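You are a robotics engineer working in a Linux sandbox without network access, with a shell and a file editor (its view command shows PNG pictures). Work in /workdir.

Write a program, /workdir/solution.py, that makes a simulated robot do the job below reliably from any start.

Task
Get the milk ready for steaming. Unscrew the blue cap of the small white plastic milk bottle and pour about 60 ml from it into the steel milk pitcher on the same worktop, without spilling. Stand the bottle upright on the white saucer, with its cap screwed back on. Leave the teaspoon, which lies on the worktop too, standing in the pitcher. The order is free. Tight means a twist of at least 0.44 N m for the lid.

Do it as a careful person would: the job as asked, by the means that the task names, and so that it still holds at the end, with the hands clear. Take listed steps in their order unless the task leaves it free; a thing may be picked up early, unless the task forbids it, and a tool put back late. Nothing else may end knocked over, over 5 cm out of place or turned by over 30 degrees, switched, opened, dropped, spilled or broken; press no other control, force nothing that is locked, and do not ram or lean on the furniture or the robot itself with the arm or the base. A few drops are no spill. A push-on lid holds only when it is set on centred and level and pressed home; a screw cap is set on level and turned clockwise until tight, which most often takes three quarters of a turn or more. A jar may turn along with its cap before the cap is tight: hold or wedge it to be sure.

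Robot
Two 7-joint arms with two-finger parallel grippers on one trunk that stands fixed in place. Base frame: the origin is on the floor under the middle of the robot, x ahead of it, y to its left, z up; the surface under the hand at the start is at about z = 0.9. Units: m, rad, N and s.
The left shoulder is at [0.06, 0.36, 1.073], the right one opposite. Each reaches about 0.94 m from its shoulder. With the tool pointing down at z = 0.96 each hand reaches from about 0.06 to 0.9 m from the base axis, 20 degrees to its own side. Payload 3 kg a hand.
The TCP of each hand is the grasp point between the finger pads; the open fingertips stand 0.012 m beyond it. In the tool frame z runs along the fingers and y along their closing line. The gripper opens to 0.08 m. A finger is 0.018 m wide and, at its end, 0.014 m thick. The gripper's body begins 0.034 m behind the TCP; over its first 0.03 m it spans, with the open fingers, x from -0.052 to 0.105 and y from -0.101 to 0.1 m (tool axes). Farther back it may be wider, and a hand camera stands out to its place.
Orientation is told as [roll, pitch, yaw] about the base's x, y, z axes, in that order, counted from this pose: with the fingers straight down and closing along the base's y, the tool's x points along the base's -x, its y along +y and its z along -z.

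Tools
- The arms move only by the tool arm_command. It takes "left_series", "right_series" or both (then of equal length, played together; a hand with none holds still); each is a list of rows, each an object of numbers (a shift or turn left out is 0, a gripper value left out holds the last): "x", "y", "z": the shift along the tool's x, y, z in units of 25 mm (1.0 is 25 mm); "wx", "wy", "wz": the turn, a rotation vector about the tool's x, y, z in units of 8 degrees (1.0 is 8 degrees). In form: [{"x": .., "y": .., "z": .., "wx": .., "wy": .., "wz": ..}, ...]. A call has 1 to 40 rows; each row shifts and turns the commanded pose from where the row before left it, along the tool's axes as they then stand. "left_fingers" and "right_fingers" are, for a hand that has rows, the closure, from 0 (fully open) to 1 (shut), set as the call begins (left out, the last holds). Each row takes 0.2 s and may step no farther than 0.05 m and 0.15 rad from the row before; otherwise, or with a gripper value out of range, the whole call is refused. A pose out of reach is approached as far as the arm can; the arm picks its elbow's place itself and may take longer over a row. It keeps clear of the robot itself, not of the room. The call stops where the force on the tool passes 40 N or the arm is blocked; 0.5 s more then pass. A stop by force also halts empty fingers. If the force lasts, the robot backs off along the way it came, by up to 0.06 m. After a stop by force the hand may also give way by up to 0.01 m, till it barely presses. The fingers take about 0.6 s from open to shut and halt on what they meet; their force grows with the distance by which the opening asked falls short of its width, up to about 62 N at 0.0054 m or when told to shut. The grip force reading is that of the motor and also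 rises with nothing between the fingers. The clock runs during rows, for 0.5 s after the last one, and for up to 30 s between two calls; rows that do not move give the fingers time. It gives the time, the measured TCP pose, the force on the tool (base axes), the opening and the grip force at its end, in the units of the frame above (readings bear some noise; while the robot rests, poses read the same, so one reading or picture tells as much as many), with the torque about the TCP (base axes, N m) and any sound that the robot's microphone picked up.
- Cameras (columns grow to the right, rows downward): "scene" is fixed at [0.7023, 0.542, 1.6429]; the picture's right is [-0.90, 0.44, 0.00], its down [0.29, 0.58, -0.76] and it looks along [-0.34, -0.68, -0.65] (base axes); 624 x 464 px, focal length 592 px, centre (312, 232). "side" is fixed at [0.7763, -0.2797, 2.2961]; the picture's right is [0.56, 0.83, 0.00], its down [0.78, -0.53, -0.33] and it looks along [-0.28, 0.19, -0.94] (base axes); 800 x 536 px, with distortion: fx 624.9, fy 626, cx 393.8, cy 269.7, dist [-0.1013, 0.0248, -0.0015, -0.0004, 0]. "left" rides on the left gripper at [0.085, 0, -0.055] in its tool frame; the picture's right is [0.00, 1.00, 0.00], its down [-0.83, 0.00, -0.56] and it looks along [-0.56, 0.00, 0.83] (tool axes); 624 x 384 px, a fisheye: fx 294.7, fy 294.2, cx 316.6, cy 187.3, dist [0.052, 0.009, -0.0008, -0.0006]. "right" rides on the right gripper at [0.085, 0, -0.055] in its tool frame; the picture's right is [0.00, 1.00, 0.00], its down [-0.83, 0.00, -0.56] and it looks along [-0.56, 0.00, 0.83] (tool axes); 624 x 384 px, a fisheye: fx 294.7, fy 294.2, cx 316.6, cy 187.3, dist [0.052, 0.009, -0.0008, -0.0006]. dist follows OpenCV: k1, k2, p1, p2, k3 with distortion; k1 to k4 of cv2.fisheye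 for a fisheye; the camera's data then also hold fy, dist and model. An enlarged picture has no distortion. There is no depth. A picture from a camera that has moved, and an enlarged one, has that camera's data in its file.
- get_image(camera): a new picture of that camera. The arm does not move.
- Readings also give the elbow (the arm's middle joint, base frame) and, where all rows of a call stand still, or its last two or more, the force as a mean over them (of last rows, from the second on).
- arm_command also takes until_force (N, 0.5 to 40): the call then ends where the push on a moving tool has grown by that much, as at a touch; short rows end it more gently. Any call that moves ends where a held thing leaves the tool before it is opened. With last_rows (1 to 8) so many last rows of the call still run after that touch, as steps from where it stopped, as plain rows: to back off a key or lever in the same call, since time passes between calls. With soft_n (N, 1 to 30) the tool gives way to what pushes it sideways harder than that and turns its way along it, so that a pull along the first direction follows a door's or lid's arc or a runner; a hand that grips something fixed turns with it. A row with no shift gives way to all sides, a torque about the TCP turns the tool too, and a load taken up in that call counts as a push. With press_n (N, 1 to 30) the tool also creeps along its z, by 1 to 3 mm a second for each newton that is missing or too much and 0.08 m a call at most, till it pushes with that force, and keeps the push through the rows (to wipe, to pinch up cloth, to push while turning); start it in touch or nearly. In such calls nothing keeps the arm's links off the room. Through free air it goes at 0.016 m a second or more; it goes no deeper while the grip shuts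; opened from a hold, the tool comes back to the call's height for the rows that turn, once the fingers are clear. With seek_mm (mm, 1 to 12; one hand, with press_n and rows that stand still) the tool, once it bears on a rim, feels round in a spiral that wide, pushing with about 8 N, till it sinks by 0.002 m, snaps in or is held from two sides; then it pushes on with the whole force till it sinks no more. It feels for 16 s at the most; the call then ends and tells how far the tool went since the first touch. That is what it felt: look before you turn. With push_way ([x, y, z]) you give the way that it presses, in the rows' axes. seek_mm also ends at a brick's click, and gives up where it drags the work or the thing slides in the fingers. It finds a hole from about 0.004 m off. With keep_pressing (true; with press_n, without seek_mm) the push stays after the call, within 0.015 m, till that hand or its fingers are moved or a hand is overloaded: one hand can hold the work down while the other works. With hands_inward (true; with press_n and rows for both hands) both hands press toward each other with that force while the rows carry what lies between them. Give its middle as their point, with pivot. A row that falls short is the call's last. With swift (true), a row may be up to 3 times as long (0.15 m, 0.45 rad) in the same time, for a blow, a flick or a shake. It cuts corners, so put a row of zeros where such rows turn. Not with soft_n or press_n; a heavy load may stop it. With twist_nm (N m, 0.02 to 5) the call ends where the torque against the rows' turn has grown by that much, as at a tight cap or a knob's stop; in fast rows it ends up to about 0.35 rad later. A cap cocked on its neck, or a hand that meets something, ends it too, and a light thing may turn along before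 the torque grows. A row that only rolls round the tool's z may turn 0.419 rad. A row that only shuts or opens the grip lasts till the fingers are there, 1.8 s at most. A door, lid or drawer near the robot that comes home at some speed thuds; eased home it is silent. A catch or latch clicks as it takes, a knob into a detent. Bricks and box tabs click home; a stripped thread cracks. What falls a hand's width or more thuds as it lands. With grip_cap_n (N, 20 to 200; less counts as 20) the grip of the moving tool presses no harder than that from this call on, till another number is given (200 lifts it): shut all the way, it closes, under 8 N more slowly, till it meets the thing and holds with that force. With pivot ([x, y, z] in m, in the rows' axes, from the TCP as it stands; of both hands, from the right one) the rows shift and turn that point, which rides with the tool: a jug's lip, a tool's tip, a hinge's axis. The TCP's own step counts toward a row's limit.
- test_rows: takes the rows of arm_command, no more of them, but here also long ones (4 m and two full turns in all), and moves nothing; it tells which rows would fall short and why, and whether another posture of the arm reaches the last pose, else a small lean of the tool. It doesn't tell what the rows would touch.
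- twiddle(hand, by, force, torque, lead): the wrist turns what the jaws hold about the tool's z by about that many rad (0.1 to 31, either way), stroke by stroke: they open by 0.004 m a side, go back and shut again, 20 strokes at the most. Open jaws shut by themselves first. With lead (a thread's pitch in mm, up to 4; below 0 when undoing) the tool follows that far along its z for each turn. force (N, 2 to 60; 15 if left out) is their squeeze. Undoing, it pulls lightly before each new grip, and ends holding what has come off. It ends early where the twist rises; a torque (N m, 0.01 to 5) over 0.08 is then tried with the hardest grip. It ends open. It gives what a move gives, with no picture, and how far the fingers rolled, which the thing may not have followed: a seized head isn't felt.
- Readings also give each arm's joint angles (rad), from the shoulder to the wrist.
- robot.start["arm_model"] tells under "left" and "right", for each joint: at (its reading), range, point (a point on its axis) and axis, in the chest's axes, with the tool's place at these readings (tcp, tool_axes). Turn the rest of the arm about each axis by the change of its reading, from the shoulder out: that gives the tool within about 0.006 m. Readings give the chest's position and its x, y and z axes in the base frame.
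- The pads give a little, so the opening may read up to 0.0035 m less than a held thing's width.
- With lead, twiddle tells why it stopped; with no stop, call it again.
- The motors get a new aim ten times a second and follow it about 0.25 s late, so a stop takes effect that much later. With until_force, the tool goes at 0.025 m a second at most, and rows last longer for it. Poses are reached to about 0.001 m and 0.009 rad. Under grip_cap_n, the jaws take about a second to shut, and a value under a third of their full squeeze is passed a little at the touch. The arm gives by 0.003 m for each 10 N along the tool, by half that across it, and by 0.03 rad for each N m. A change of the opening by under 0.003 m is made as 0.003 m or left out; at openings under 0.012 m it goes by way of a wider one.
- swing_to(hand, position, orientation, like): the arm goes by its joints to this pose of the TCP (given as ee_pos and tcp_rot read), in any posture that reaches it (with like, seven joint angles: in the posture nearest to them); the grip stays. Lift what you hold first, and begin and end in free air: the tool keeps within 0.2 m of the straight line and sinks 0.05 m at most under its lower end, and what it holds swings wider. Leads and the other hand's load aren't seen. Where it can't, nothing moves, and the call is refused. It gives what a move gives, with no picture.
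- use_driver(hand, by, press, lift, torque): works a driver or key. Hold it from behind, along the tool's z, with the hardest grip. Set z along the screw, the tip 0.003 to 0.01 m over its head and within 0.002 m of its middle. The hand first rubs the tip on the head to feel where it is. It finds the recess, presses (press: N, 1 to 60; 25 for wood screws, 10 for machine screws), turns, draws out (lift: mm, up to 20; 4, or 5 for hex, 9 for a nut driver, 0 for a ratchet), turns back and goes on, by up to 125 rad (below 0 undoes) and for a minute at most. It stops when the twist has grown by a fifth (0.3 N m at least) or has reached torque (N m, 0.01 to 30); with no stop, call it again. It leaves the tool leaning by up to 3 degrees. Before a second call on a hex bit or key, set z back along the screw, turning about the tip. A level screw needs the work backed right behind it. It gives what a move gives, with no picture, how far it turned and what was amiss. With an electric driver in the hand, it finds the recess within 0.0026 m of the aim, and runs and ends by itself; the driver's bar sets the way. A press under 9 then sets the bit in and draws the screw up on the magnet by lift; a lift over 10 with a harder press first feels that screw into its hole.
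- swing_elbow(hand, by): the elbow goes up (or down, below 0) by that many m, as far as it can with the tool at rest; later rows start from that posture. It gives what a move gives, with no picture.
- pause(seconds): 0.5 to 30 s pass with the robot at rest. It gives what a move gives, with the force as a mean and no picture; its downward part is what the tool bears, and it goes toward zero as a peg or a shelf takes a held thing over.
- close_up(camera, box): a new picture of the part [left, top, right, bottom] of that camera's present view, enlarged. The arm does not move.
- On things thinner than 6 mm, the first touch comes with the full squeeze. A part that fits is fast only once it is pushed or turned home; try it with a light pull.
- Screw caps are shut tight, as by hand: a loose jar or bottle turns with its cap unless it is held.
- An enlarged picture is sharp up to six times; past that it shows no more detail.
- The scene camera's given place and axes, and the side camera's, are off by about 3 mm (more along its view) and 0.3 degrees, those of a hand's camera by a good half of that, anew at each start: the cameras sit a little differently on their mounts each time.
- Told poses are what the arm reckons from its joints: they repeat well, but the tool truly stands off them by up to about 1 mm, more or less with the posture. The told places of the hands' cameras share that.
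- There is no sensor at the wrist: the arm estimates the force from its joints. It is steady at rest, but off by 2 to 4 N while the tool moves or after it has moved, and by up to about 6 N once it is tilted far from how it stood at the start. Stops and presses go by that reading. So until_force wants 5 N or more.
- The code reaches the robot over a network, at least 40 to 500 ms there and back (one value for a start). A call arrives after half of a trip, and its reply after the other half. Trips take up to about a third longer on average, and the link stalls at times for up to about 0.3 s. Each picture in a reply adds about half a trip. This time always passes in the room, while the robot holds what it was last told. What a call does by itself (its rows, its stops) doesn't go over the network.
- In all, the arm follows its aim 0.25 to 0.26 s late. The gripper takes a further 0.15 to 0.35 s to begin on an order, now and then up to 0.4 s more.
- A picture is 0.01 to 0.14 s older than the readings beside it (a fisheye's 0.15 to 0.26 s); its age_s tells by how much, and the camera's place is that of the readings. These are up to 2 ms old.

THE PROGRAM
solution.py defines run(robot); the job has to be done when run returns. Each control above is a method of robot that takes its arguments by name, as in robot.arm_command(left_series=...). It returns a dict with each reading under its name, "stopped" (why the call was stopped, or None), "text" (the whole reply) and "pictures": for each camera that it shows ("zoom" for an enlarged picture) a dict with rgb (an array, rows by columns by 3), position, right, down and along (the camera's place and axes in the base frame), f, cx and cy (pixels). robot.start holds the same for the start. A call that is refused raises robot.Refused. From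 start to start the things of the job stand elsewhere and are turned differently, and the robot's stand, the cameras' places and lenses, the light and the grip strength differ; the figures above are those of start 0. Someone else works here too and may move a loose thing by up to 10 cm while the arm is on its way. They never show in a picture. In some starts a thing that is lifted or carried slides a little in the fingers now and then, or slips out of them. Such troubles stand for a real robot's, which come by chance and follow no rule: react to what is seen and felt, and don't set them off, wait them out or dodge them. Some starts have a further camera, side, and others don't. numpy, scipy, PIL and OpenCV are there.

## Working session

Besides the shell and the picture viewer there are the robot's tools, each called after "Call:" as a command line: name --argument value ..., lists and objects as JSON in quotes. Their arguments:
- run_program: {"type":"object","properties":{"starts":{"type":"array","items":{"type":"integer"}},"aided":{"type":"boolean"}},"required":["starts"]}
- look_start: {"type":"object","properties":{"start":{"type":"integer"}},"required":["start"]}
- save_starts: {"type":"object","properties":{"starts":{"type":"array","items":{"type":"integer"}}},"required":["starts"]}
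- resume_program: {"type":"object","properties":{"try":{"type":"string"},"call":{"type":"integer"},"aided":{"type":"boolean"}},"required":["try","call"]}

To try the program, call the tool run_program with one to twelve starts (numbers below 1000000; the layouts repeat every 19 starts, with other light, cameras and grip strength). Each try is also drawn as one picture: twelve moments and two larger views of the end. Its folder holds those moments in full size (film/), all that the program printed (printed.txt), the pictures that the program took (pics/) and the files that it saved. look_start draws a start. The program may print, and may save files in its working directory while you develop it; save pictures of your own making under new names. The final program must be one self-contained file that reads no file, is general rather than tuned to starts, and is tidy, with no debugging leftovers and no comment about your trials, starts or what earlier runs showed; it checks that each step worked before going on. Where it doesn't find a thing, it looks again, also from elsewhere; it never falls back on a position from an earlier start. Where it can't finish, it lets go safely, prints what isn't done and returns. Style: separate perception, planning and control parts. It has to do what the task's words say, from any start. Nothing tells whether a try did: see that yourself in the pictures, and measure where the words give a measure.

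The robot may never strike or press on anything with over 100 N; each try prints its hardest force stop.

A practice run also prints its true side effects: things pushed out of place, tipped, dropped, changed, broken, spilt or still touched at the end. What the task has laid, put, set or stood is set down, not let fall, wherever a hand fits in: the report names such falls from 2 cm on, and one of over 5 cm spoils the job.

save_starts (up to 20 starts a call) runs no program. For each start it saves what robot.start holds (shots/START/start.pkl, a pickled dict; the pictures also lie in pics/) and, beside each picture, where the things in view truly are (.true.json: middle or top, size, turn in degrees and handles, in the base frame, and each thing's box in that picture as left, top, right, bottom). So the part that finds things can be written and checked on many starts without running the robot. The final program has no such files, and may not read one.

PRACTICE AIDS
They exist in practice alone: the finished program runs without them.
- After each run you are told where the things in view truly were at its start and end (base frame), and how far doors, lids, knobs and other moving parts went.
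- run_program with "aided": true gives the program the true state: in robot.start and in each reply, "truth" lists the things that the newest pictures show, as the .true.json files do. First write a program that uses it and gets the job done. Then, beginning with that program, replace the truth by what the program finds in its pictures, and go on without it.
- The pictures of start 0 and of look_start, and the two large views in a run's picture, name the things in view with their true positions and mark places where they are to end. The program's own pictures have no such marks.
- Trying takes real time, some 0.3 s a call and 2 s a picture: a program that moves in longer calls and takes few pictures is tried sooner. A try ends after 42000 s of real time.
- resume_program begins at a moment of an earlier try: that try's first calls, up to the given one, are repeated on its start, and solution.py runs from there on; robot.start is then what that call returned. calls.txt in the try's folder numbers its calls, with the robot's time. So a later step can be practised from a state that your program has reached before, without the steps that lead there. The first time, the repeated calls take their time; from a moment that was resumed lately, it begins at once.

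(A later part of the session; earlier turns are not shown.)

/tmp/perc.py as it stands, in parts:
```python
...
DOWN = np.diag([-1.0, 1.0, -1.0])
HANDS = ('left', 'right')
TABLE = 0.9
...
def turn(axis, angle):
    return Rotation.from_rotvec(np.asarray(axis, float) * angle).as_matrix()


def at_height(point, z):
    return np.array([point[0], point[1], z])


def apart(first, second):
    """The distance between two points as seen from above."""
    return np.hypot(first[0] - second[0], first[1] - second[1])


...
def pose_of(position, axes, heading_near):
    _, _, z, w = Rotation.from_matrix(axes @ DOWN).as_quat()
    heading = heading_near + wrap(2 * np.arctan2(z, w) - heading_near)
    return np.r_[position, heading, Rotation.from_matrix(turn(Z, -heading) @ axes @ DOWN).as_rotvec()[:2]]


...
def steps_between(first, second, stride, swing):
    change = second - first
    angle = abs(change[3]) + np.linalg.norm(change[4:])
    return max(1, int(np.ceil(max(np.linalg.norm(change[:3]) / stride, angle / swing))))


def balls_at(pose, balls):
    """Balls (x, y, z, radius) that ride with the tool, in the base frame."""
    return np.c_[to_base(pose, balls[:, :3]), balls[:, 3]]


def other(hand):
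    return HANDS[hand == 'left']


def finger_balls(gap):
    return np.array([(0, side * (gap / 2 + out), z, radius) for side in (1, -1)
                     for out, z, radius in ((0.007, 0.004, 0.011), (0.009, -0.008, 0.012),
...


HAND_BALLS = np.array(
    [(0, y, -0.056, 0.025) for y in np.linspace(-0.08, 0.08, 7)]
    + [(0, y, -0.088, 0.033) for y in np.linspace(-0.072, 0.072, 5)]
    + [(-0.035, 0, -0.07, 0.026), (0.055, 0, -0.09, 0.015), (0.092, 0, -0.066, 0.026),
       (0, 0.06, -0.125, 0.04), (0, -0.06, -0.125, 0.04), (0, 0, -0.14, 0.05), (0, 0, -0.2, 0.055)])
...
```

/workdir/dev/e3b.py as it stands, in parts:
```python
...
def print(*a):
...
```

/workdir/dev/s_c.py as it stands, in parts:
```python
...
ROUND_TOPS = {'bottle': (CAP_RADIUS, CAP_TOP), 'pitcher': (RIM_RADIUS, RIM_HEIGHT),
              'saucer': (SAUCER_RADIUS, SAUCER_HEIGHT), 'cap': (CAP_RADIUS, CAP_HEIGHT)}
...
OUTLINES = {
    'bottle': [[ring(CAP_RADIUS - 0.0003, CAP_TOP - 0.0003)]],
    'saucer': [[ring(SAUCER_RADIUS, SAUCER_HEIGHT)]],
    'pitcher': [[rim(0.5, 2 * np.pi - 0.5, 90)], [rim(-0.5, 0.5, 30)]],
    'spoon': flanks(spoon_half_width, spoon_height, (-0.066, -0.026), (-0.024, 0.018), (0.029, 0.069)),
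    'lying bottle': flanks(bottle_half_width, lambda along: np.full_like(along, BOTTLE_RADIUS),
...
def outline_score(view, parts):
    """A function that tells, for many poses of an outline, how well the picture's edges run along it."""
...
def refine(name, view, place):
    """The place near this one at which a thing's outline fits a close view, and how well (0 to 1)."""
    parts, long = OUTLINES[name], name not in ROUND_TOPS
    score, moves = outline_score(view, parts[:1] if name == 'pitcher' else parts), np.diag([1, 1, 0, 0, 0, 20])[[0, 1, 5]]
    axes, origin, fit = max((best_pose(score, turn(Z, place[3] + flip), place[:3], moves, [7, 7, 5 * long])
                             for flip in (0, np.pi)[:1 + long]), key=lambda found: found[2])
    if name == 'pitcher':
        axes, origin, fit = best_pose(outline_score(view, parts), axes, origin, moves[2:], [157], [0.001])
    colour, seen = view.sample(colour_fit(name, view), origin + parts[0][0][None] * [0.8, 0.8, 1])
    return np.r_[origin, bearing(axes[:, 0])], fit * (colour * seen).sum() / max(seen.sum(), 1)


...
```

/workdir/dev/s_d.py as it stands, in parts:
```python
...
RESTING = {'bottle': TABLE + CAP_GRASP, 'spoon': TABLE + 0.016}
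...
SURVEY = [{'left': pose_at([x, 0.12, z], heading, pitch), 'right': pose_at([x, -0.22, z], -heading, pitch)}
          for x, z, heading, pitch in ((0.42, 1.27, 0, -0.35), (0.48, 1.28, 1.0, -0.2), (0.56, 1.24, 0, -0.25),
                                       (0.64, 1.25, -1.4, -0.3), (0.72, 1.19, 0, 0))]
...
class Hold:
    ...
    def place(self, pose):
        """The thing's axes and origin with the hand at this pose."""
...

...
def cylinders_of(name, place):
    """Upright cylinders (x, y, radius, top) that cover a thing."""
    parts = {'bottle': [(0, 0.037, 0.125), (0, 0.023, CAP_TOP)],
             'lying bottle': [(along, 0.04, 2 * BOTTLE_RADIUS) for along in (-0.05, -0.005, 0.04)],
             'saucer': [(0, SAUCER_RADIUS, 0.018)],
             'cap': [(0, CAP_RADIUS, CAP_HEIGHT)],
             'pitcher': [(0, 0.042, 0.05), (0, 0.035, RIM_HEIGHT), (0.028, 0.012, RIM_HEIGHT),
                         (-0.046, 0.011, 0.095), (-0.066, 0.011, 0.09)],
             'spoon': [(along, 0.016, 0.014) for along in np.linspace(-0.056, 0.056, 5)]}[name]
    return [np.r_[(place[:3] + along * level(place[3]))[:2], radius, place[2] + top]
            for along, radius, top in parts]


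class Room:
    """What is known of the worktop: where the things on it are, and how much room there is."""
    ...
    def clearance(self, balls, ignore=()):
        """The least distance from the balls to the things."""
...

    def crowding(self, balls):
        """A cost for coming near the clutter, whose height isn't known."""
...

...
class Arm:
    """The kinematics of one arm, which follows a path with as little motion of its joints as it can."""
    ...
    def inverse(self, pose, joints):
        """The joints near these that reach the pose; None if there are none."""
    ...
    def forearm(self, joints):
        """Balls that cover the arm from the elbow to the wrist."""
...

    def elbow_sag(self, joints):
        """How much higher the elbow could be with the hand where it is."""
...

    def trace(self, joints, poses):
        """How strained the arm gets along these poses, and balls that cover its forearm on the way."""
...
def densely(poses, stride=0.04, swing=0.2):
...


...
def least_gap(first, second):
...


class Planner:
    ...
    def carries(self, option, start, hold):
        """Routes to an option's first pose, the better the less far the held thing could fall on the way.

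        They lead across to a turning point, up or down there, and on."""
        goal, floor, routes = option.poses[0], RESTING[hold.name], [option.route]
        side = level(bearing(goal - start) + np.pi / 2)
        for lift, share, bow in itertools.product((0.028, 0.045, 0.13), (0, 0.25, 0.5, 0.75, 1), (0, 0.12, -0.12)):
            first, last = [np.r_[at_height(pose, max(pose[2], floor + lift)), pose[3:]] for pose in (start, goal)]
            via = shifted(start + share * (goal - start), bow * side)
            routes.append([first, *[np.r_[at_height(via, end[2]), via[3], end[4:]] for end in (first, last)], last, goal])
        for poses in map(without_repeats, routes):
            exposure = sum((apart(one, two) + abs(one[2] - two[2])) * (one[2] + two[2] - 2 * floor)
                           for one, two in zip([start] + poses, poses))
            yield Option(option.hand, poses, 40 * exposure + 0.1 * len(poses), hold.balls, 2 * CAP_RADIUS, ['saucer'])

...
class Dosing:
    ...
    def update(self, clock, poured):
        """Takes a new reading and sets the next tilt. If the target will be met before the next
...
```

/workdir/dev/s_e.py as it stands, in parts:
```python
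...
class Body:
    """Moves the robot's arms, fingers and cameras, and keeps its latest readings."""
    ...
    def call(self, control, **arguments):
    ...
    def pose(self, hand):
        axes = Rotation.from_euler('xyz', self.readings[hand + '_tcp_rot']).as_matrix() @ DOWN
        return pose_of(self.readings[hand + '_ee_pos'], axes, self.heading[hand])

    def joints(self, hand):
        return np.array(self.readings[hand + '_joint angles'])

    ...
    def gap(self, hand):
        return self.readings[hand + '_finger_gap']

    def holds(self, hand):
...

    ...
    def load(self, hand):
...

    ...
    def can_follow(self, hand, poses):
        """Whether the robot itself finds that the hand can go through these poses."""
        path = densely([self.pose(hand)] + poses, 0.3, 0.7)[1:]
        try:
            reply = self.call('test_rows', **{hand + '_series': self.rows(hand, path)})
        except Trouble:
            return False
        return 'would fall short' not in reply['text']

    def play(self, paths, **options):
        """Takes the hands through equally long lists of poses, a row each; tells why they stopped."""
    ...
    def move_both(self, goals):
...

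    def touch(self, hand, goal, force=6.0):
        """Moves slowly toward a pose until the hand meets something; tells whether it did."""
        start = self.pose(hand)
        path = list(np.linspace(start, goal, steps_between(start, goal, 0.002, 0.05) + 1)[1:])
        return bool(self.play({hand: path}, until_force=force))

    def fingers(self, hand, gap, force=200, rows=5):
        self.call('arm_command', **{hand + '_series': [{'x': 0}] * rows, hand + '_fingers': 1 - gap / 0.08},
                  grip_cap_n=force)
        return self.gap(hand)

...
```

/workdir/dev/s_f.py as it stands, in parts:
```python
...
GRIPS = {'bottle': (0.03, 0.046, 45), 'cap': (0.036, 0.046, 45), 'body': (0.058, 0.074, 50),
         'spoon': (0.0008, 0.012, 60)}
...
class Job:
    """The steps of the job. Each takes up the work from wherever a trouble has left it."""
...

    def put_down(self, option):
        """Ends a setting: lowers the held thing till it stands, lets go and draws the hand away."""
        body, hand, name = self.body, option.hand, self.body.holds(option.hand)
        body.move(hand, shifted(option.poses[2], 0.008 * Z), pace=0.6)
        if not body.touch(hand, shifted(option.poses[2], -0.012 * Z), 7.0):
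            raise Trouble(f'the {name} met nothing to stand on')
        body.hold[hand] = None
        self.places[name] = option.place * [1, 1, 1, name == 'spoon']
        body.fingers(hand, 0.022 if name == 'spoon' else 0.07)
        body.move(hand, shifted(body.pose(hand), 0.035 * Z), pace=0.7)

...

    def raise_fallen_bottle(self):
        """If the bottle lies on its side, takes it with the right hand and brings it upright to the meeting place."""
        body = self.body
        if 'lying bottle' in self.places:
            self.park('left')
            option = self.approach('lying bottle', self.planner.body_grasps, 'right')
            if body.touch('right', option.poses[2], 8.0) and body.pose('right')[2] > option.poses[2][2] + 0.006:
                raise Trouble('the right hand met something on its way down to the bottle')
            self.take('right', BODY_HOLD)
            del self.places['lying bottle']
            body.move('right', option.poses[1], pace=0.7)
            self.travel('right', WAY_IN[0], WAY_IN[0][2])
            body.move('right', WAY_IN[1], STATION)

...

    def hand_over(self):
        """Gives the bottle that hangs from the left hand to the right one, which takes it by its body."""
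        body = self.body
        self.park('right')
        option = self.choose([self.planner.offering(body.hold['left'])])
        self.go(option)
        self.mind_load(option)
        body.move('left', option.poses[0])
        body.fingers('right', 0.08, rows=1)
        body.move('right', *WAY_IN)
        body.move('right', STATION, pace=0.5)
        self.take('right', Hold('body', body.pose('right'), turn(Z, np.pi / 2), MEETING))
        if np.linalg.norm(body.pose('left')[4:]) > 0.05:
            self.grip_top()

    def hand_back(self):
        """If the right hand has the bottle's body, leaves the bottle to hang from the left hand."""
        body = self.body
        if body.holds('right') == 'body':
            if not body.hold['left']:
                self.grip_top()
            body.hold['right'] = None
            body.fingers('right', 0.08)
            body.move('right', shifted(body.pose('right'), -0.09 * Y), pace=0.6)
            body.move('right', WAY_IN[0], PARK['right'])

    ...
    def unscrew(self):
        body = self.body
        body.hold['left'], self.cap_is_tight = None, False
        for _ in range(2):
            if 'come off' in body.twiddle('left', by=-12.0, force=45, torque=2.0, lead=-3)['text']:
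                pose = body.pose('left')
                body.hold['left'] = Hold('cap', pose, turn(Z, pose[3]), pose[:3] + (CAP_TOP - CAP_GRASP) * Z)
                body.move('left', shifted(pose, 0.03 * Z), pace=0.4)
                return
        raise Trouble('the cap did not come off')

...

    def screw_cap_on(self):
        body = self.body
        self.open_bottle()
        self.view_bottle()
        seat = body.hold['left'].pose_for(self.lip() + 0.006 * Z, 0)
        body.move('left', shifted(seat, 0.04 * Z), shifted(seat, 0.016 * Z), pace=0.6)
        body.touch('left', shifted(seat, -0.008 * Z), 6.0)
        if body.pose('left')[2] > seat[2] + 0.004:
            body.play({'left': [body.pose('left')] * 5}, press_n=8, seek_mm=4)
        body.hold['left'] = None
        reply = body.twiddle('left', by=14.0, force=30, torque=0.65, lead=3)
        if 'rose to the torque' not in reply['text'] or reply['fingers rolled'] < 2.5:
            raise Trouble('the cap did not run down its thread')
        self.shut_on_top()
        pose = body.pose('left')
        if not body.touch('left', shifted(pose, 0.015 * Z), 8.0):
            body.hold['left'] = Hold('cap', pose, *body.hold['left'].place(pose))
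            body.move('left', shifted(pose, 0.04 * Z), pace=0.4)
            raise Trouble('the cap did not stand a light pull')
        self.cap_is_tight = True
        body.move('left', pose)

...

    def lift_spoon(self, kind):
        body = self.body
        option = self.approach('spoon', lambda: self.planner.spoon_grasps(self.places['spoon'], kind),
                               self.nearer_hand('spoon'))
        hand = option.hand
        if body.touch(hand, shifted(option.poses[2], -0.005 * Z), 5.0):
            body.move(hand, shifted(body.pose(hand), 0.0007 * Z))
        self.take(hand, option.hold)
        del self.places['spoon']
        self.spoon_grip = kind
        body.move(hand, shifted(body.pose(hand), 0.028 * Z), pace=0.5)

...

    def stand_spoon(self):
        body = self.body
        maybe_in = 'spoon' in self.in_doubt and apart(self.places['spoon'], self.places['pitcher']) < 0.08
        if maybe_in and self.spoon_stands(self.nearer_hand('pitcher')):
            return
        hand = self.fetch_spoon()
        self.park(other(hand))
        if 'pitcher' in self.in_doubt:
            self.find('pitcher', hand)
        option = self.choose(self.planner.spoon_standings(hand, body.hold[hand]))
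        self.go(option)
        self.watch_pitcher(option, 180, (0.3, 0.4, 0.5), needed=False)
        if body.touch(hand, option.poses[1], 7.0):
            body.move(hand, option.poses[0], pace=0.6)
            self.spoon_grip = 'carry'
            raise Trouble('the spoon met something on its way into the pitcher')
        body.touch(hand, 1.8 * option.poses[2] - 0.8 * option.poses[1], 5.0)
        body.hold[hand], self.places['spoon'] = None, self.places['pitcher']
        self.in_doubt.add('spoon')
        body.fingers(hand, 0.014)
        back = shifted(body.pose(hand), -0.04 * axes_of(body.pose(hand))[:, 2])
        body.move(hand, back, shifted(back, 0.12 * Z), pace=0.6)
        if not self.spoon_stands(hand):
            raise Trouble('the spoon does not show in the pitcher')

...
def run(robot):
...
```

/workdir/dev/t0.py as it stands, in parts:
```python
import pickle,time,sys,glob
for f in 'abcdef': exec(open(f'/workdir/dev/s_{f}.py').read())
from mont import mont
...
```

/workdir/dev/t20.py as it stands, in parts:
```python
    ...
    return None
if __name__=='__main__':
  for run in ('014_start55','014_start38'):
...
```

```bash
cd /workdir/dev && python3 - <<'E'
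def edit(f,*pairs):
    s=open(f).read()
    for a,b in pairs:
        assert s.count(a)==1,(a,s.count(a)); s=s.replace(a,b)
    open(f,'w').write(s)
edit('s_c.py',("""    parts, long = OUTLINES[name], name not in ROUND_TOPS
    score, moves = outline_score(view, parts[:1] if name == 'pitcher' else parts), np.diag([1, 1, 0, 0, 0, 20])[[0, 1, 5]]
""","""    parts, long, moves = OUTLINES[name], name not in ROUND_TOPS, np.diag([1, 1, 0, 0, 0, 20])[[0, 1, 5]]
    score = outline_score(view, parts[:1] if name == 'pitcher' else parts)
"""))
edit('s_d.py',("""            routes.append([first, *[np.r_[at_height(via, end[2]), via[3], end[4:]] for end in (first, last)], last, goal])
""","""            turning = [np.r_[at_height(via, end[2]), via[3], end[4:]] for end in (first, last)]
            routes.append([first, *turning, last, goal])
"""))
edit('s_e.py',("def touch(self, hand, goal, force=6.0):","def touch(self, hand, goal, force, stride=0.002):"),
 ("steps_between(start, goal, 0.002, 0.05)","steps_between(start, goal, stride, 0.05)"))
edit('s_f.py',("body.touch(hand, option.poses[1], 7.0)","body.touch(hand, option.poses[1], 7.0, 0.004)"),
 ("body.touch('right', option.poses[2], 8.0) and","body.touch('right', option.poses[2], 8.0, 0.003) and"))
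E
cat > mock.py <<'E'
# kinematic dry run of the whole job: python3 mock.py layout [slip spec]
import pickle,sys,glob,traceback,time,os
for f in 'abcdef': exec(open(f'/workdir/dev/s_{f}.py').read())
np.set_printoptions(precision=3,suppress=True,linewidth=200)
ROOMS={}
for f in sorted(glob.glob('/workdir/runs/*/room.pkl')):
    if f.split('/')[3][:3] in('008','009','014','016'): ROOMS[int(f.split('start')[1].split('/')[0])%19]=f
def where(): return [x.name for x in traceback.extract_stack() if x.name in vars(Job)]
class Mock:
    class Refused(Exception): pass
    def __init__(s,R,verbose=False,slips=(),seed=0):
        s.start=R['start']; s.arms={h:Arm(s.start,h) for h in HANDS}; s.q={h:np.array(s.start[h+'_joint angles']) for h in HANDS}
        s.P={h:(np.array(s.start[h+'_ee_pos']),Rotation.from_euler('xyz',s.start[h+'_tcp_rot']).as_matrix()@DOWN) for h in HANDS}
        s.g=dict.fromkeys(HANDS,.08); s.t=0; s.true=dict(R['places']); s.R=R; s.worst={}; s.v=verbose; s.slips=list(slips); s.rng=np.random.default_rng(seed); s.carried={}; s.expo={}
    def read(s,stopped=None,text=''):
        o={'stopped':stopped,'text':text,'clock':s.t}
        for h in HANDS:
            o[h+'_ee_pos']=s.P[h][0].copy(); o[h+'_tcp_rot']=Rotation.from_matrix(s.P[h][1]@DOWN).as_euler('xyz'); o[h+'_finger_gap']=s.g[h]; o[h+'_joint angles']=s.q[h].copy()
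        return o
    def step(s,P,r):
        g=lambda *k:np.array([r.get(x,0) for x in k]); return P[0]+P[1]@g('x','y','z')*.025,P[1]@turn(g('wx','wy','wz'),np.radians(8))
    def note(s,k,v):
        w='/'.join(where()[-3:])
        if v<s.worst.get(k,(9,))[0]: s.worst[k]=(round(float(v),3),w)
    def check(s,h):
        b=s.job.body; w=where()
        if 'survey' in w: return
        B={}
        for k in HANDS:
            p=pose_of(*s.P[k],0); B[k]=(balls_at(p,np.vstack([HAND_BALLS,finger_balls(s.g[k])])),balls_at(p,b.load(k)),s.arms[k].forearm(s.q[k]))
        room=Room({k:v for k,v in s.job.places.items() if k not in s.job.in_doubt or k=='pitcher'},s.R['bare'],s.R['open'])
        if w[-1] in('go','travel','hand_back','hand_over','raise_fallen_bottle') and not(w[-1]=='raise_fallen_bottle' and not b.hold[h]):
            s.note('things',room.clearance(np.vstack(B[h]),['saucer']+['spoon']*bool(b.holds(h)!='bottle')))
        s.note('crowd',-room.crowding(np.vstack(B[h])))
        s.note('table',(np.vstack([B[h][0][:-8],B[h][2]])@[0,0,1,-1]).min()-TABLE)
        o=other(h); s.note('forearm',min(least_gap(B[h][2],np.vstack(B[o])),least_gap(B[o][2],np.vstack(B[h]))))
        if not set(w)&{'hand_over','hand_back','grip_top','screw_cap_on','unscrew'} or w[-1]=='travel' and 'grip_top' not in w and b.holds('left')!='bottle': s.note('hands',least_gap(np.vstack(B[h][:2]),np.vstack(B[o][:2])))
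        a=s.arms[h]; s.note('joint',min((s.q[h]-a.low).min(),(a.high-s.q[h]).min())); s.note('sag',-a.elbow_sag(s.q[h]))
    def arm_command(s,**k):
        hs=[h for h in HANDS if h+'_series' in k]; b=s.job.body
        for h in hs:
            if h+'_fingers' in k: s.g[h]=.08*(1-k[h+'_fingers'])
            assert 1<=len(k[h+'_series'])<=40
        C={h:s.P[h] for h in hs}
        for i in range(len(k[hs[0]+'_series'])):
            s.t+=.2
            for h in hs:
                r=k[h+'_series'][i]; n=s.step(C[h],r); d=np.linalg.norm(n[0]-C[h][0])
                if d>.05 or np.linalg.norm([r.get(x,0) for x in('wx','wy','wz')])*np.radians(8)>.15: raise s.Refused('step')
                C[h]=n; q=s.arms[h].inverse(pose_of(*n,0),s.q[h])
                if q is not None: s.q[h]=q; s.P[h]=n
                else: s.note('unreach',-1)
                s.check(h); name=b.holds(h)
                if name in('bottle','spoon','cap') and not (name=='bottle' and b.hold[other(h)]):
                    s.carried[name]=s.carried.get(name,0)+d; hgt=n[0][2]-RESTING.get(name,.9135)
                    e=s.expo.setdefault(name,[0,0]); e[int(hgt>.05)]+=d
                    if s.slips and s.slips[0][0]==name and s.carried[name]>s.slips[0][1]:
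                        _,_,as_=s.slips.pop(0); s.g[h]=0; o=b.hold[h].place(pose_of(*n,0))[1]
                        s.true.pop(name,None); s.true[as_]=np.r_[o[:2]+s.rng.normal(0,.005 if as_=='bottle' else .04,2),TABLE,s.rng.uniform(-3,3)*(as_ in('spoon','lying bottle'))]
                        if s.v: print('  SLIP',as_,s.true[as_],'from',round(hgt,3))
                        return s.read('the held thing left the tool')
        s.t+=1.0
        if s.v>1: print(f'   {s.t:.0f}','/'.join(where()[-2:]),*[(h[0],pose_of(*s.P[h],b.heading[h])) for h in hs])
        return s.read()
    def test_rows(s,**k):
        h=[h for h in HANDS if h+'_series' in k][0]; P=s.P[h]; q=s.q[h]; ps=[pose_of(*P,0)]
        if len(k[h+'_series'])>40: raise s.Refused('long')
        for r in k[h+'_series']: P=s.step(P,r); ps.append(pose_of(*P,ps[-1][3]))
        return {'text':'' if s.arms[h].trace(q,densely(ps)) else 'would fall short'}
    def twiddle(s,hand,by,**k):
        s.t+=20; s.g[hand]=.041; o=s.read(text='come off' if by<0 else 'rose to the torque'); o['fingers rolled']=6; return o
    def pause(s,seconds): s.t+=seconds; return s.read()
    def swing_elbow(s,hand,by): s.note('swing',-by); return s.read()
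def patch(M):
    def survey(self):
        M.job=self; self.body.move_both(SURVEY[0])
        for st in SURVEY[1:]: self.body.move_both(st)
        self.places.update(M.true); self.planner.room=Room(self.places,M.R['bare'],M.R['open'])
    def spot(self,name,hand,near):
        M.t+=3
        if name in M.true and apart(M.true[name],near)<.14: self.places[name]=M.true[name]; self.in_doubt.discard(name); return True
        return False
    def touch(self,hand,goal,force,stride=.002):
        w=where()[-1]; st=self.pose(hand); L=np.linalg.norm((goal-st)[:3])
        short={'put_down':.012,'lift_spoon':.005,'screw_cap_on':.008 if force<7 else .014,'stand_spoon':.012*(force<6)}.get(w,0)
        self.play({hand:list(np.linspace(st,st+(goal-st)*(1-short/L),steps_between(st,goal,stride,.05)+1)[1:])}); return bool(short)
    def take(self,hand,hold):
        M.g[hand]=np.mean(GRIPS[hold.name][:2]); self.body.call('pause',seconds=3); self.body.hold[hand]=hold; M.true.pop(hold.name,None); M.true.pop('lying bottle',None)
    def put_down(self,option):
        n=self.body.holds(option.hand); _pd(self,option); M.true[n]=self.places[n]
    def gauge(self,wide):
        self.body.call('pause',seconds=1); t=np.degrees(np.arccos(self.body.hold['right'].place(self.body.pose('right'))[0][2,2]))
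        M.ml=max(getattr(M,'ml',0),(t-50)*3); self.in_doubt.discard('pitcher'); return M.ml
    Job.survey=survey; Job.spot=spot; Job.measure=lambda s,h,e:True; Body.touch=touch; Job.take=take; Job.put_down=put_down; Job.gauge=gauge
    Body.look=lambda s,h:0; Body.zoom=lambda *a:1
    globals().update(handle_contrast=lambda *a:1,cap_shows=lambda *a:'cap' not in M.true)
    def choose(self,*a,**k):
        t=time.time(); o=_ch(self,*a,**k); M.t+=time.time()-t; M.note('think',t-time.time())
        if o and where()[-1]!='go': M.note('cost',-o.cost)
        if M.v: print('  ','/'.join(where()[-3:-1]),o and (o.hand,round(o.cost,1),o.poses[-1] if where()[-2]!='go' else [p[:3] for p in o.poses]),round(time.time()-t,1))
        return o
    Job.choose=choose
_pd,_ch=Job.put_down,Job.choose
def dry(k,v=0,slips=(),seed=0):
    R=pickle.load(open(ROOMS[k],'rb')); M=Mock(R,v,slips,seed); patch(M); run(M)
    print(k,f't={M.t:.0f}',{k:np.round(e,2).tolist() for k,e in M.expo.items()}); print('    ',{k:w for k,w in M.worst.items() if w[0]<dict(things=.012,crowd=-4,table=.004,forearm=.06,hands=.03,joint=.12,sag=-.015,think=-6,cost=-9).get(k,0)},flush=True)
if __name__=='__main__':
    for k in eval(sys.argv[1]): dry(k,int(sys.argv[2]) if len(sys.argv)>2 else 0,eval(sys.argv[3]) if len(sys.argv)>3 else (),k)
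E
time python3 mock.py '[0]' 1
```

```text
   lift/approach ('left', np.float64(0.8), array([ 0.462, -0.156,  1.054, -0.909,  0.   ,  0.   ])) 0.1
   open_bottle/hand_over ('left', np.float64(0.0), array([ 0.52 ,  0.045,  1.243, -1.571,  0.   ,  0.   ])) 0.0
   hand_over/go ('left', np.float64(2.2), [array([ 0.462, -0.156,  1.082]), array([0.52 , 0.045, 1.082]), array([0.52 , 0.045, 1.243])]) 0.1
   attempt/pour ('right', np.float64(6.7), array([ 0.421, -0.064,  1.028,  2.659,  0.   , -0.087])) 0.3
   pour/watch_pitcher ('left', np.float64(5.3), array([ 0.322,  0.085,  1.193, -1.53 ,  0.   , -0.279])) 0.1
   bring_bottle/put_aside ('left', np.float64(1.6), array([ 0.46 , -0.16 ,  1.054, -0.915,  0.   , -0.   ])) 0.1
   put_aside/go ('left', np.float64(2.3), [array([0.52 , 0.045, 1.246]), array([0.52 , 0.045, 1.089]), array([ 0.46 , -0.16 ,  1.089])]) 0.1
   lift/approach ('right', np.float64(0.4), array([ 0.46 , -0.16 ,  1.054,  0.464,  0.   ,  0.   ])) 0.1
   stand_bottle/approach ('right', np.float64(0.0), array([ 0.658, -0.163,  1.062,  0.318,  0.   ,  0.   ])) 0.0
   approach/go ('right', np.float64(0.8), [array([ 0.46 , -0.16 ,  1.082]), array([ 0.658, -0.163,  1.082]), array([ 0.658, -0.163,  1.097])]) 0.1
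   stand_bottle/find ('right', np.float64(0.0), array([ 0.658, -0.163,  1.2  ,  0.318,  0.   , -0.   ])) 0.0
   stand_spoon/fetch_spoon ('right', np.float64(1.7), array([ 0.705, -0.004,  0.916,  2.785,  0.   ,  0.611])) 0.2
   lift_spoon/approach ('right', np.float64(1.7), array([ 0.705, -0.004,  0.916,  2.785,  0.   ,  0.611])) 0.2
   attempt/stand_spoon ('right', np.float64(1.7), array([ 0.33 , -0.023,  1.006,  1.961, -0.   , -0.803])) 0.3
   stand_spoon/go ('right', np.float64(7.6), [array([ 0.705, -0.004,  0.961]), array([ 0.514, -0.005,  0.961]), array([ 0.514, -0.005,  1.13 ]), array([ 0.323, -0.005,  1.13 ])]) 0.2
   stand_spoon/watch_pitcher ('left', np.float64(5.7), array([ 0.338,  0.072,  1.177, -1.704,  0.   , -0.279])) 0.1
   spoon_stands/find ('right', np.float64(0.3), array([ 0.327, -0.015,  1.2  ,  0.914,  0.   ,  0.   ])) 0.0
0 t=412 {'bottle': [0.8, 0.28], 'cap': [0.0, 1.1], 'spoon': [0.24, 0.48]}
     {'hands': (-0.006, 'view_bottle/present_bottle/travel'), 'sag': (-0.081, 'spoon_stands/find/go'), 'swing': (-0.081, 'let_go/recover/raise_elbow')}<string>:18: UserWarning: Gimbal lock detected. Setting third angle to zero since it is not possible to uniquely determine all angles.

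real	0m4.561s
user	0m4.575s
sys	0m0.088s
```

```bash
cd /workdir/dev && sed -i "s/^np.set_printoptions(precision=3/import warnings; warnings.simplefilter('ignore')\nnp.set_printoptions(precision=3/; s/sag=-.015,/sag=-9,swing=-9,/; s/hands=.03,/hands=-.007,/" mock.py && (python3 mock.py 'range(0,10)' > /tmp/m1.txt 2>&1 & python3 mock.py 'range(10,19)' > /tmp/m2.txt 2>&1; wait; cat /tmp/m1.txt /tmp/m2.txt)
```

```text
0 t=412 {'bottle': [0.8, 0.28], 'cap': [0.0, 1.1], 'spoon': [0.24, 0.48]}
     {}
1 t=407 {'bottle': [0.72, 0.34], 'cap': [0.0, 0.86], 'spoon': [0.03, 0.46]}
     {}
2 t=416 {'bottle': [0.79, 0.42], 'cap': [0.0, 0.8], 'spoon': [0.03, 0.43]}
     {}
3 t=360 {'bottle': [0.48, 0.29], 'cap': [0.0, 0.8], 'spoon': [0.03, 0.54]}
     {'crowd': (-4.43, 'lift/approach/go')}
4 t=404 {'bottle': [0.34, 0.69], 'cap': [0.0, 0.73], 'spoon': [0.03, 0.48]}
     {'crowd': (-5.934, 'lift/approach/go')}
5 t=408 {'bottle': [0.82, 0.28], 'cap': [0.0, 1.14], 'spoon': [0.17, 0.49]}
     {}
6 t=412 {'bottle': [0.66, 0.43], 'cap': [0.0, 1.07], 'spoon': [0.11, 0.48]}
     {'crowd': (-4.05, 'lift/approach/go'), 'cost': (-10.677, 'attempt/pour/choose')}
7 t=407 {'bottle': [0.65, 0.37], 'cap': [0.0, 0.97], 'spoon': [0.18, 0.43]}
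     {'things': (0.003, 'attempt/stand_spoon/go'), 'crowd': (-4.218, 'attempt/stand_bottle/hand_back'), 'cost': (-10.996, 'stand_spoon/go/choose')}
8 t=461 {'bottle': [0.9, 0.4], 'cap': [0.0, 0.93], 'spoon': [0.48, 0.44]}
     {}
9 t=450 {'bottle': [0.61, 1.02], 'cap': [0.0, 0.83], 'spoon': [0.18, 0.43]}
     {'crowd': (-23.991, 'open_bottle/bring_bottle/lift'), 'cost': (-36.35, 'lift/approach/choose')}
10 t=363 {'bottle': [0.38, 0.42], 'cap': [0.0, 1.07], 'spoon': [0.03, 0.52]}
     {'crowd': (-6.04, 'attempt/stand_bottle/hand_back')}
11 t=411 {'bottle': [0.83, 0.28], 'cap': [0.0, 0.89], 'spoon': [0.11, 0.48]}
     {}
12 t=395 {'bottle': [0.58, 0.49], 'cap': [0.0, 0.92], 'spoon': [0.03, 0.47]}
     {'crowd': (-11.187, 'attempt/stand_bottle/hand_back')}
13 t=401 {'bottle': [0.27, 0.43], 'cap': [0.0, 0.8], 'spoon': [0.14, 1.39]}
     {'crowd': (-9.998, 'stand_spoon/fetch_spoon/lift_spoon'), 'cost': (-11.478, 'stand_spoon/go/choose')}
14 t=417 {'bottle': [0.86, 0.28], 'cap': [0.0, 0.84], 'spoon': [0.42, 0.46]}
     {'crowd': (-7.711, 'fetch_spoon/lift_spoon/approach'), 'joint': (0.116, 'stand_spoon/fetch_spoon/lift_spoon'), 'cost': (-12.391, 'stand_spoon/go/choose')}
15 t=473 {'bottle': [0.51, 0.41], 'cap': [0.0, 0.88], 'spoon': [0.14, 1.04]}
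     {}
16 t=461 {'bottle': [0.61, 0.28], 'cap': [0.0, 1.11], 'spoon': [0.59, 0.54]}
     {}
17 t=394 {'bottle': [0.63, 0.28], 'cap': [0.0, 0.93], 'spoon': [0.03, 0.41]}
     {}
18 t=420 {'bottle': [0.79, 0.28], 'cap': [0.0, 0.87], 'spoon': [0.03, 0.46]}
     {}
```

```bash
cd /workdir/dev && python3 mock.py '[9,13,15,7,4]' 1 2>&1 | sed -E 's/np.float64|array//g' | cut -c1-230
```

```text
   lift/approach ('right', (36.4), ([ 0.425, -0.427,  1.054,  1.214,  0.   ,  0.   ])) 0.1
   bring_bottle/put_aside ('right', (11.3), ([ 0.54 , -0.12 ,  1.054,  0.464,  0.   ,  0.   ])) 0.7
   put_aside/go ('right', (20.9), [([ 0.425, -0.427,  1.19 ]), ([ 0.54, -0.12,  1.19]), ([ 0.54 , -0.12 ,  1.089])]) 0.2
   lift/approach ('left', (0.0), ([ 0.54 , -0.12 ,  1.054, -0.785,  0.   ,  0.   ])) 0.1
   open_bottle/hand_over ('left', (0.0), ([ 0.52 ,  0.045,  1.243, -1.571,  0.   ,  0.   ])) 0.0
   hand_over/go ('left', (3.8), [([ 0.54 , -0.12 ,  1.082]), ([ 0.535, -0.079,  1.082]), ([ 0.535, -0.079,  1.243]), ([0.52 , 0.045, 1.243])]) 0.1
   attempt/pour ('right', (5.5), ([ 0.539, -0.06 ,  1.028,  1.771,  0.   , -0.087])) 0.4
   pour/watch_pitcher ('left', (5.3), ([ 0.593,  0.11 ,  1.193, -2.418,  0.   , -0.279])) 0.1
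   bring_bottle/put_aside ('left', (1.6), ([ 0.54 , -0.16 ,  1.054, -0.825, -0.   , -0.   ])) 0.2
   put_aside/go ('left', (4.2), [([0.52 , 0.045, 1.246]), ([ 0.53 , -0.057,  1.246]), ([ 0.53 , -0.057,  1.099]), ([ 0.54 , -0.16 ,  1.099]), ([ 0.54 , -0.16 ,  1.089])]) 0.1
   lift/approach ('right', (0.0), ([ 0.54 , -0.16 ,  1.054,  0.395,  0.   ,  0.   ])) 0.1
   stand_bottle/approach ('right', (0.3), ([ 0.734, -0.117,  1.062,  0.347,  0.   ,  0.   ])) 0.1
   approach/go ('right', (1.0), [([ 0.54 , -0.16 ,  1.082]), ([ 0.734, -0.117,  1.082]), ([ 0.734, -0.117,  1.097])]) 0.1
   stand_bottle/find ('right', (0.1), ([ 0.719, -0.122,  1.2  ,  0.347,  0.   ,  0.   ])) 0.0
   stand_spoon/fetch_spoon ('left', (4.2), ([0.726, 0.21 , 0.916, 0.52 , 0.   , 0.489])) 0.2
   lift_spoon/approach ('left', (4.2), ([0.726, 0.21 , 0.916, 0.52 , 0.   , 0.489])) 0.2
   attempt/stand_spoon ('left', (3.2), ([ 0.512,  0.052,  1.004, -0.953,  0.   , -0.925])) 0.4
   stand_spoon/go ('left', (8.3), [([0.726, 0.21 , 0.945]), ([0.625, 0.123, 0.945]), ([0.625, 0.123, 1.128]), ([0.523, 0.036, 1.128])]) 0.2
   stand_spoon/watch_pitcher ('right', (5.7), ([ 0.455, -0.092,  1.256,  1.141,  0.   , -0.279])) 0.1
   spoon_stands/find ('left', (0.0), ([ 0.518,  0.044,  1.2  , -0.604,  0.   ,  0.   ])) 0.0
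9 t=450 {'bottle': [0.61, 1.02], 'cap': [0.0, 0.83], 'spoon': [0.18, 0.43]}
     {'crowd': (-23.991, 'open_bottle/bring_bottle/lift'), 'cost': (-36.35, 'lift/approach/choose')}
   lift/approach ('left', (0.0), ([ 0.398, -0.111,  1.054, -0.949,  0.   ,  0.   ])) 0.1
   open_bottle/hand_over ('left', (0.0), ([ 0.52 ,  0.045,  1.243, -1.571,  0.   ,  0.   ])) 0.0
   hand_over/go ('left', (3.5), [([ 0.398, -0.111,  1.082]), ([ 0.459, -0.033,  1.082]), ([ 0.459, -0.033,  1.243]), ([0.52 , 0.045, 1.243])]) 0.2
   attempt/pour ('right', (5.7), ([ 0.547, -0.002,  1.028,  1.835,  0.   , -0.087])) 0.4
   pour/watch_pitcher ('left', (5.8), ([ 0.448,  0.172,  1.193, -0.783,  0.   , -0.279])) 0.1
   stand_bottle/approach ('left', (0.0), ([ 0.591, -0.061,  1.062, -0.67 , -0.   , -0.   ])) 0.0
   approach/go ('left', (3.0), [([0.52 , 0.046, 1.246]), ([ 0.555, -0.008,  1.246]), ([ 0.555, -0.008,  1.097]), ([ 0.591, -0.061,  1.097])]) 0.1
   stand_bottle/find ('left', (0.0), ([ 0.591, -0.061,  1.2  , -0.67 ,  0.   , -0.   ])) 0.0
   stand_spoon/fetch_spoon None 0.0
   lift_spoon/approach ('left', (0.0), ([ 0.672,  0.119,  0.913, -2.364,  0.   ,  0.   ])) 1.1
   fetch_spoon/put_aside ('left', (2.5), ([ 0.503, -0.244,  0.913, -0.938,  0.   ,  0.   ])) 0.4
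   put_aside/go ('left', (7.9), [([0.672, 0.119, 1.046]), ([ 0.479, -0.012,  1.046]), ([ 0.503, -0.244,  1.046]), ([ 0.503, -0.244,  0.948])]) 0.1
   stand_spoon/fetch_spoon ('right', (7.0), ([ 0.519, -0.265,  0.916, -0.728,  0.   ,  0.611])) 0.2
   lift_spoon/approach ('right', (7.0), ([ 0.519, -0.265,  0.916, -0.728,  0.   ,  0.611])) 0.2
   attempt/stand_spoon ('right', (3.4), ([ 0.513,  0.095,  1.006,  0.788, -0.   , -0.803])) 0.2
   stand_spoon/go ('right', (11.5), [([ 0.519, -0.265,  1.046]), ([0.404, 0.018, 1.046]), ([0.404, 0.018, 1.13 ]), ([0.526, 0.109, 1.13 ])]) 0.2
   stand_spoon/watch_pitcher ('left', (5.8), ([ 0.444,  0.231,  1.256, -1.045,  0.   , -0.279])) 0.1
   spoon_stands/find ('right', (0.0), ([ 0.519,  0.101,  1.2  ,  0.788,  0.   , -0.   ])) 0.0
13 t=402 {'bottle': [0.27, 0.43], 'cap': [0.0, 0.8], 'spoon': [0.14, 1.39]}
     {'crowd': (-9.998, 'stand_spoon/fetch_spoon/lift_spoon'), 'cost': (-11.478, 'stand_spoon/go/choose')}
   lift/approach ('left', (0.0), ([ 0.614, -0.056,  1.054, -0.644,  0.   ,  0.   ])) 0.1
   open_bottle/hand_over ('left', (0.0), ([ 0.52 ,  0.045,  1.243, -1.571,  0.   ,  0.   ])) 0.0
   hand_over/go ('left', (3.0), [([ 0.614, -0.056,  1.082]), ([ 0.567, -0.005,  1.082]), ([ 0.567, -0.005,  1.243]), ([0.52 , 0.045, 1.243])]) 0.2
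   attempt/pour ('right', (5.5), ([ 0.557,  0.015,  1.028,  1.843,  0.   , -0.087])) 0.4
   pour/watch_pitcher ('left', (5.3), ([ 0.598,  0.189,  1.193, -2.346,  0.   , -0.279])) 0.1
   bring_bottle/put_aside ('left', (1.6), ([ 0.54 , -0.08 ,  1.054, -0.742,  0.   ,  0.   ])) 0.1
   put_aside/go ('left', (3.0), [([0.52 , 0.046, 1.246]), ([ 0.53 , -0.017,  1.246]), ([ 0.53 , -0.017,  1.089]), ([ 0.54 , -0.08 ,  1.089])]) 0.1
   lift/approach ('right', (0.1), ([ 0.54 , -0.08 ,  1.054,  0.528,  0.   ,  0.   ])) 0.1
   stand_bottle/approach ('right', (0.0), ([ 0.739, -0.067,  1.062,  0.407,  0.   ,  0.   ])) 0.1
   approach/go ('right', (0.8), [([ 0.54 , -0.08 ,  1.082]), ([ 0.739, -0.067,  1.082]), ([ 0.739, -0.067,  1.097])]) 0.1
   stand_bottle/find ('right', (0.0), ([ 0.702, -0.083,  1.2  ,  0.407,  0.   ,  0.   ])) 0.0
   stand_spoon/fetch_spoon None 0.1
   lift_spoon/approach ('left', (0.2), ([ 0.786,  0.142,  0.913, -3.379,  0.   ,  0.   ])) 1.2
   fetch_spoon/put_aside ('left', (1.3), ([ 0.536, -0.116,  0.913, -0.785,  0.   ,  0.   ])) 1.2
   put_aside/go ('left', (6.0), [([0.786, 0.142, 1.046]), ([ 0.536, -0.116,  1.046]), ([ 0.536, -0.116,  0.948])]) 0.2
   stand_spoon/fetch_spoon ('right', (0.3), ([ 0.518, -0.098,  0.916,  2.357,  0.   ,  0.611])) 0.3
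   lift_spoon/approach ('right', (0.3), ([ 0.518, -0.098,  0.916,  2.357,  0.   ,  0.611])) 0.3
   attempt/stand_spoon ('right', (0.1), ([ 0.519,  0.114,  1.006,  0.447, -0.   , -0.803])) 0.2
   stand_spoon/go ('right', (4.9), [([ 0.518, -0.098,  1.046]), ([0.532, 0.067, 1.046]), ([0.532, 0.067, 1.13 ]), ([0.537, 0.122, 1.13 ])]) 0.2
   stand_spoon/watch_pitcher ('left', (5.7), ([ 0.539,  0.267,  1.256, -1.648,  0.   , -0.279])) 0.1
   spoon_stands/find ('right', (0.0), ([0.528, 0.118, 1.2  , 0.796, 0.   , 0.   ])) 0.0
15 t=473 {'bottle': [0.51, 0.41], 'cap': [0.0, 0.88], 'spoon': [0.14, 1.04]}
     {}
   lift/approach ('left', (0.0), ([ 0.459, -0.176,  1.054, -0.932,  0.   ,  0.   ])) 0.1
   open_bottle/hand_over ('left', (0.0), ([ 0.52 ,  0.045,  1.243, -1.571,  0.   ,  0.   ])) 0.0
   hand_over/go ('left', (3.1), [([ 0.459, -0.176,  1.082]), ([ 0.505, -0.01 ,  1.082]), ([ 0.505, -0.01 ,  1.243]), ([0.52 , 0.045, 1.243])]) 0.2
   attempt/pour ('right', (6.3), ([ 0.584,  0.037,  1.028,  1.451,  0.   , -0.087])) 0.4
   pour/watch_pitcher ('left', (5.3), ([ 0.689,  0.183,  1.193, -2.737,  0.   , -0.279])) 0.1
   bring_bottle/put_aside ('left', (1.7), ([ 0.58 , -0.08 ,  1.054, -0.702,  0.   ,  0.   ])) 0.1
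   put_aside/go ('left', (2.7), [([0.52 , 0.045, 1.246]), ([0.535, 0.014, 1.246]), ([0.535, 0.014, 1.089]), ([ 0.58 , -0.08 ,  1.089])]) 0.1
   lift/approach ('right', (0.2), ([ 0.58 , -0.08 ,  1.054,  0.494,  0.   ,  0.   ])) 0.1
   stand_bottle/approach ('right', (1.0), ([ 0.768, -0.133,  1.062,  0.31 ,  0.   ,  0.   ])) 0.0
   approach/go ('right', (1.6), [([ 0.58 , -0.08 ,  1.082]), ([ 0.768, -0.133,  1.082]), ([ 0.768, -0.133,  1.097])]) 0.1
   stand_bottle/find ('right', (0.5), ([ 0.725, -0.147,  1.2  ,  0.31 ,  0.   ,  0.   ])) 0.0
   stand_spoon/fetch_spoon ('left', (4.0), ([ 0.878,  0.176,  0.916, -2.174,  0.   ,  0.611])) 0.1
   lift_spoon/approach ('left', (4.0), ([ 0.878,  0.176,  0.916, -2.174,  0.   ,  0.611])) 0.1
   attempt/stand_spoon ('left', (0.2), ([ 0.592,  0.152,  1.006, -1.082,  0.   , -0.803])) 0.3
   stand_spoon/go ('left', (11.0), [([0.878, 0.176, 0.945]), ([0.74 , 0.155, 0.945]), ([0.74 , 0.155, 1.13 ]), ([0.601, 0.134, 1.13 ])]) 0.1
   stand_spoon/watch_pitcher ('right', (5.7), ([ 0.593,  0.055,  1.177,  1.536,  0.   , -0.279])) 0.2
   spoon_stands/find ('left', (0.0), ([ 0.597,  0.143,  1.2  , -0.384,  0.   ,  0.   ])) 0.0
7 t=407 {'bottle': [0.65, 0.37], 'cap': [0.0, 0.97], 'spoon': [0.18, 0.43]}
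     {'things': (0.003, 'attempt/stand_spoon/go'), 'crowd': (-4.218, 'attempt/stand_bottle/hand_back'), 'cost': (-10.996, 'stand_spoon/go/choose')}
   lift/approach ('left', (1.1), ([ 0.415, -0.241,  1.054, -1.038,  0.   ,  0.   ])) 0.1
   open_bottle/hand_over ('left', (0.2), ([ 0.52 ,  0.045,  1.243, -1.571,  0.   ,  0.   ])) 0.0
   hand_over/go ('left', (5.6), [([ 0.415, -0.241,  1.183]), ([ 0.494, -0.026,  1.183]), ([ 0.494, -0.026,  1.243]), ([0.52 , 0.045, 1.243])]) 0.2
   attempt/pour ('right', (6.1), ([ 0.53 , -0.044,  1.028,  1.802, -0.   , -0.087])) 0.4
   pour/watch_pitcher ('left', (5.3), ([ 0.579,  0.129,  1.193, -2.386,  0.   , -0.279])) 0.2
   bring_bottle/put_aside ('left', (2.3), ([ 0.66 ,  0.04 ,  1.054, -0.49 , -0.   , -0.   ])) 0.1
   put_aside/go ('left', (3.5), [([0.66, 0.04, 1.19]), ([0.66 , 0.04 , 1.089])]) 0.1
   lift/approach ('right', (1.2), ([0.66 , 0.04 , 1.054, 0.588, 0.   , 0.   ])) 0.1
   stand_bottle/approach ('right', (1.1), ([ 0.659, -0.131,  1.062,  0.365,  0.   ,  0.   ])) 0.1
   approach/go ('right', (1.9), [([0.66 , 0.04 , 1.082]), ([ 0.659, -0.131,  1.082]), ([ 0.659, -0.131,  1.097])]) 0.1
   stand_bottle/find ('right', (0.0), ([ 0.659, -0.131,  1.2  ,  0.365,  0.   , -0.   ])) 0.0
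   stand_spoon/fetch_spoon ('left', (1.1), ([ 0.443, -0.113,  0.916, -1.027,  0.   ,  0.611])) 0.2
   lift_spoon/approach ('left', (1.1), ([ 0.443, -0.113,  0.916, -1.027,  0.   ,  0.611])) 0.2
   attempt/stand_spoon ('left', (2.0), ([ 0.515,  0.064,  1.006, -2.687, -0.   , -0.803])) 0.3
   stand_spoon/go ('left', (5.8), [([ 0.443, -0.113,  1.046]), ([ 0.457, -0.071,  1.046]), ([ 0.457, -0.071,  1.13 ]), ([0.497, 0.056, 1.13 ])]) 0.2
   stand_spoon/watch_pitcher ('right', (5.7), ([ 0.496, -0.089,  1.256,  1.502,  0.   , -0.279])) 0.1
   spoon_stands/find ('left', (0.0), ([ 0.506,  0.06 ,  1.2  , -0.592,  0.   ,  0.   ])) 0.1
4 t=404 {'bottle': [0.34, 0.69], 'cap': [0.0, 0.73], 'spoon': [0.03, 0.48]}
     {'crowd': (-5.934, 'lift/approach/go')}
```

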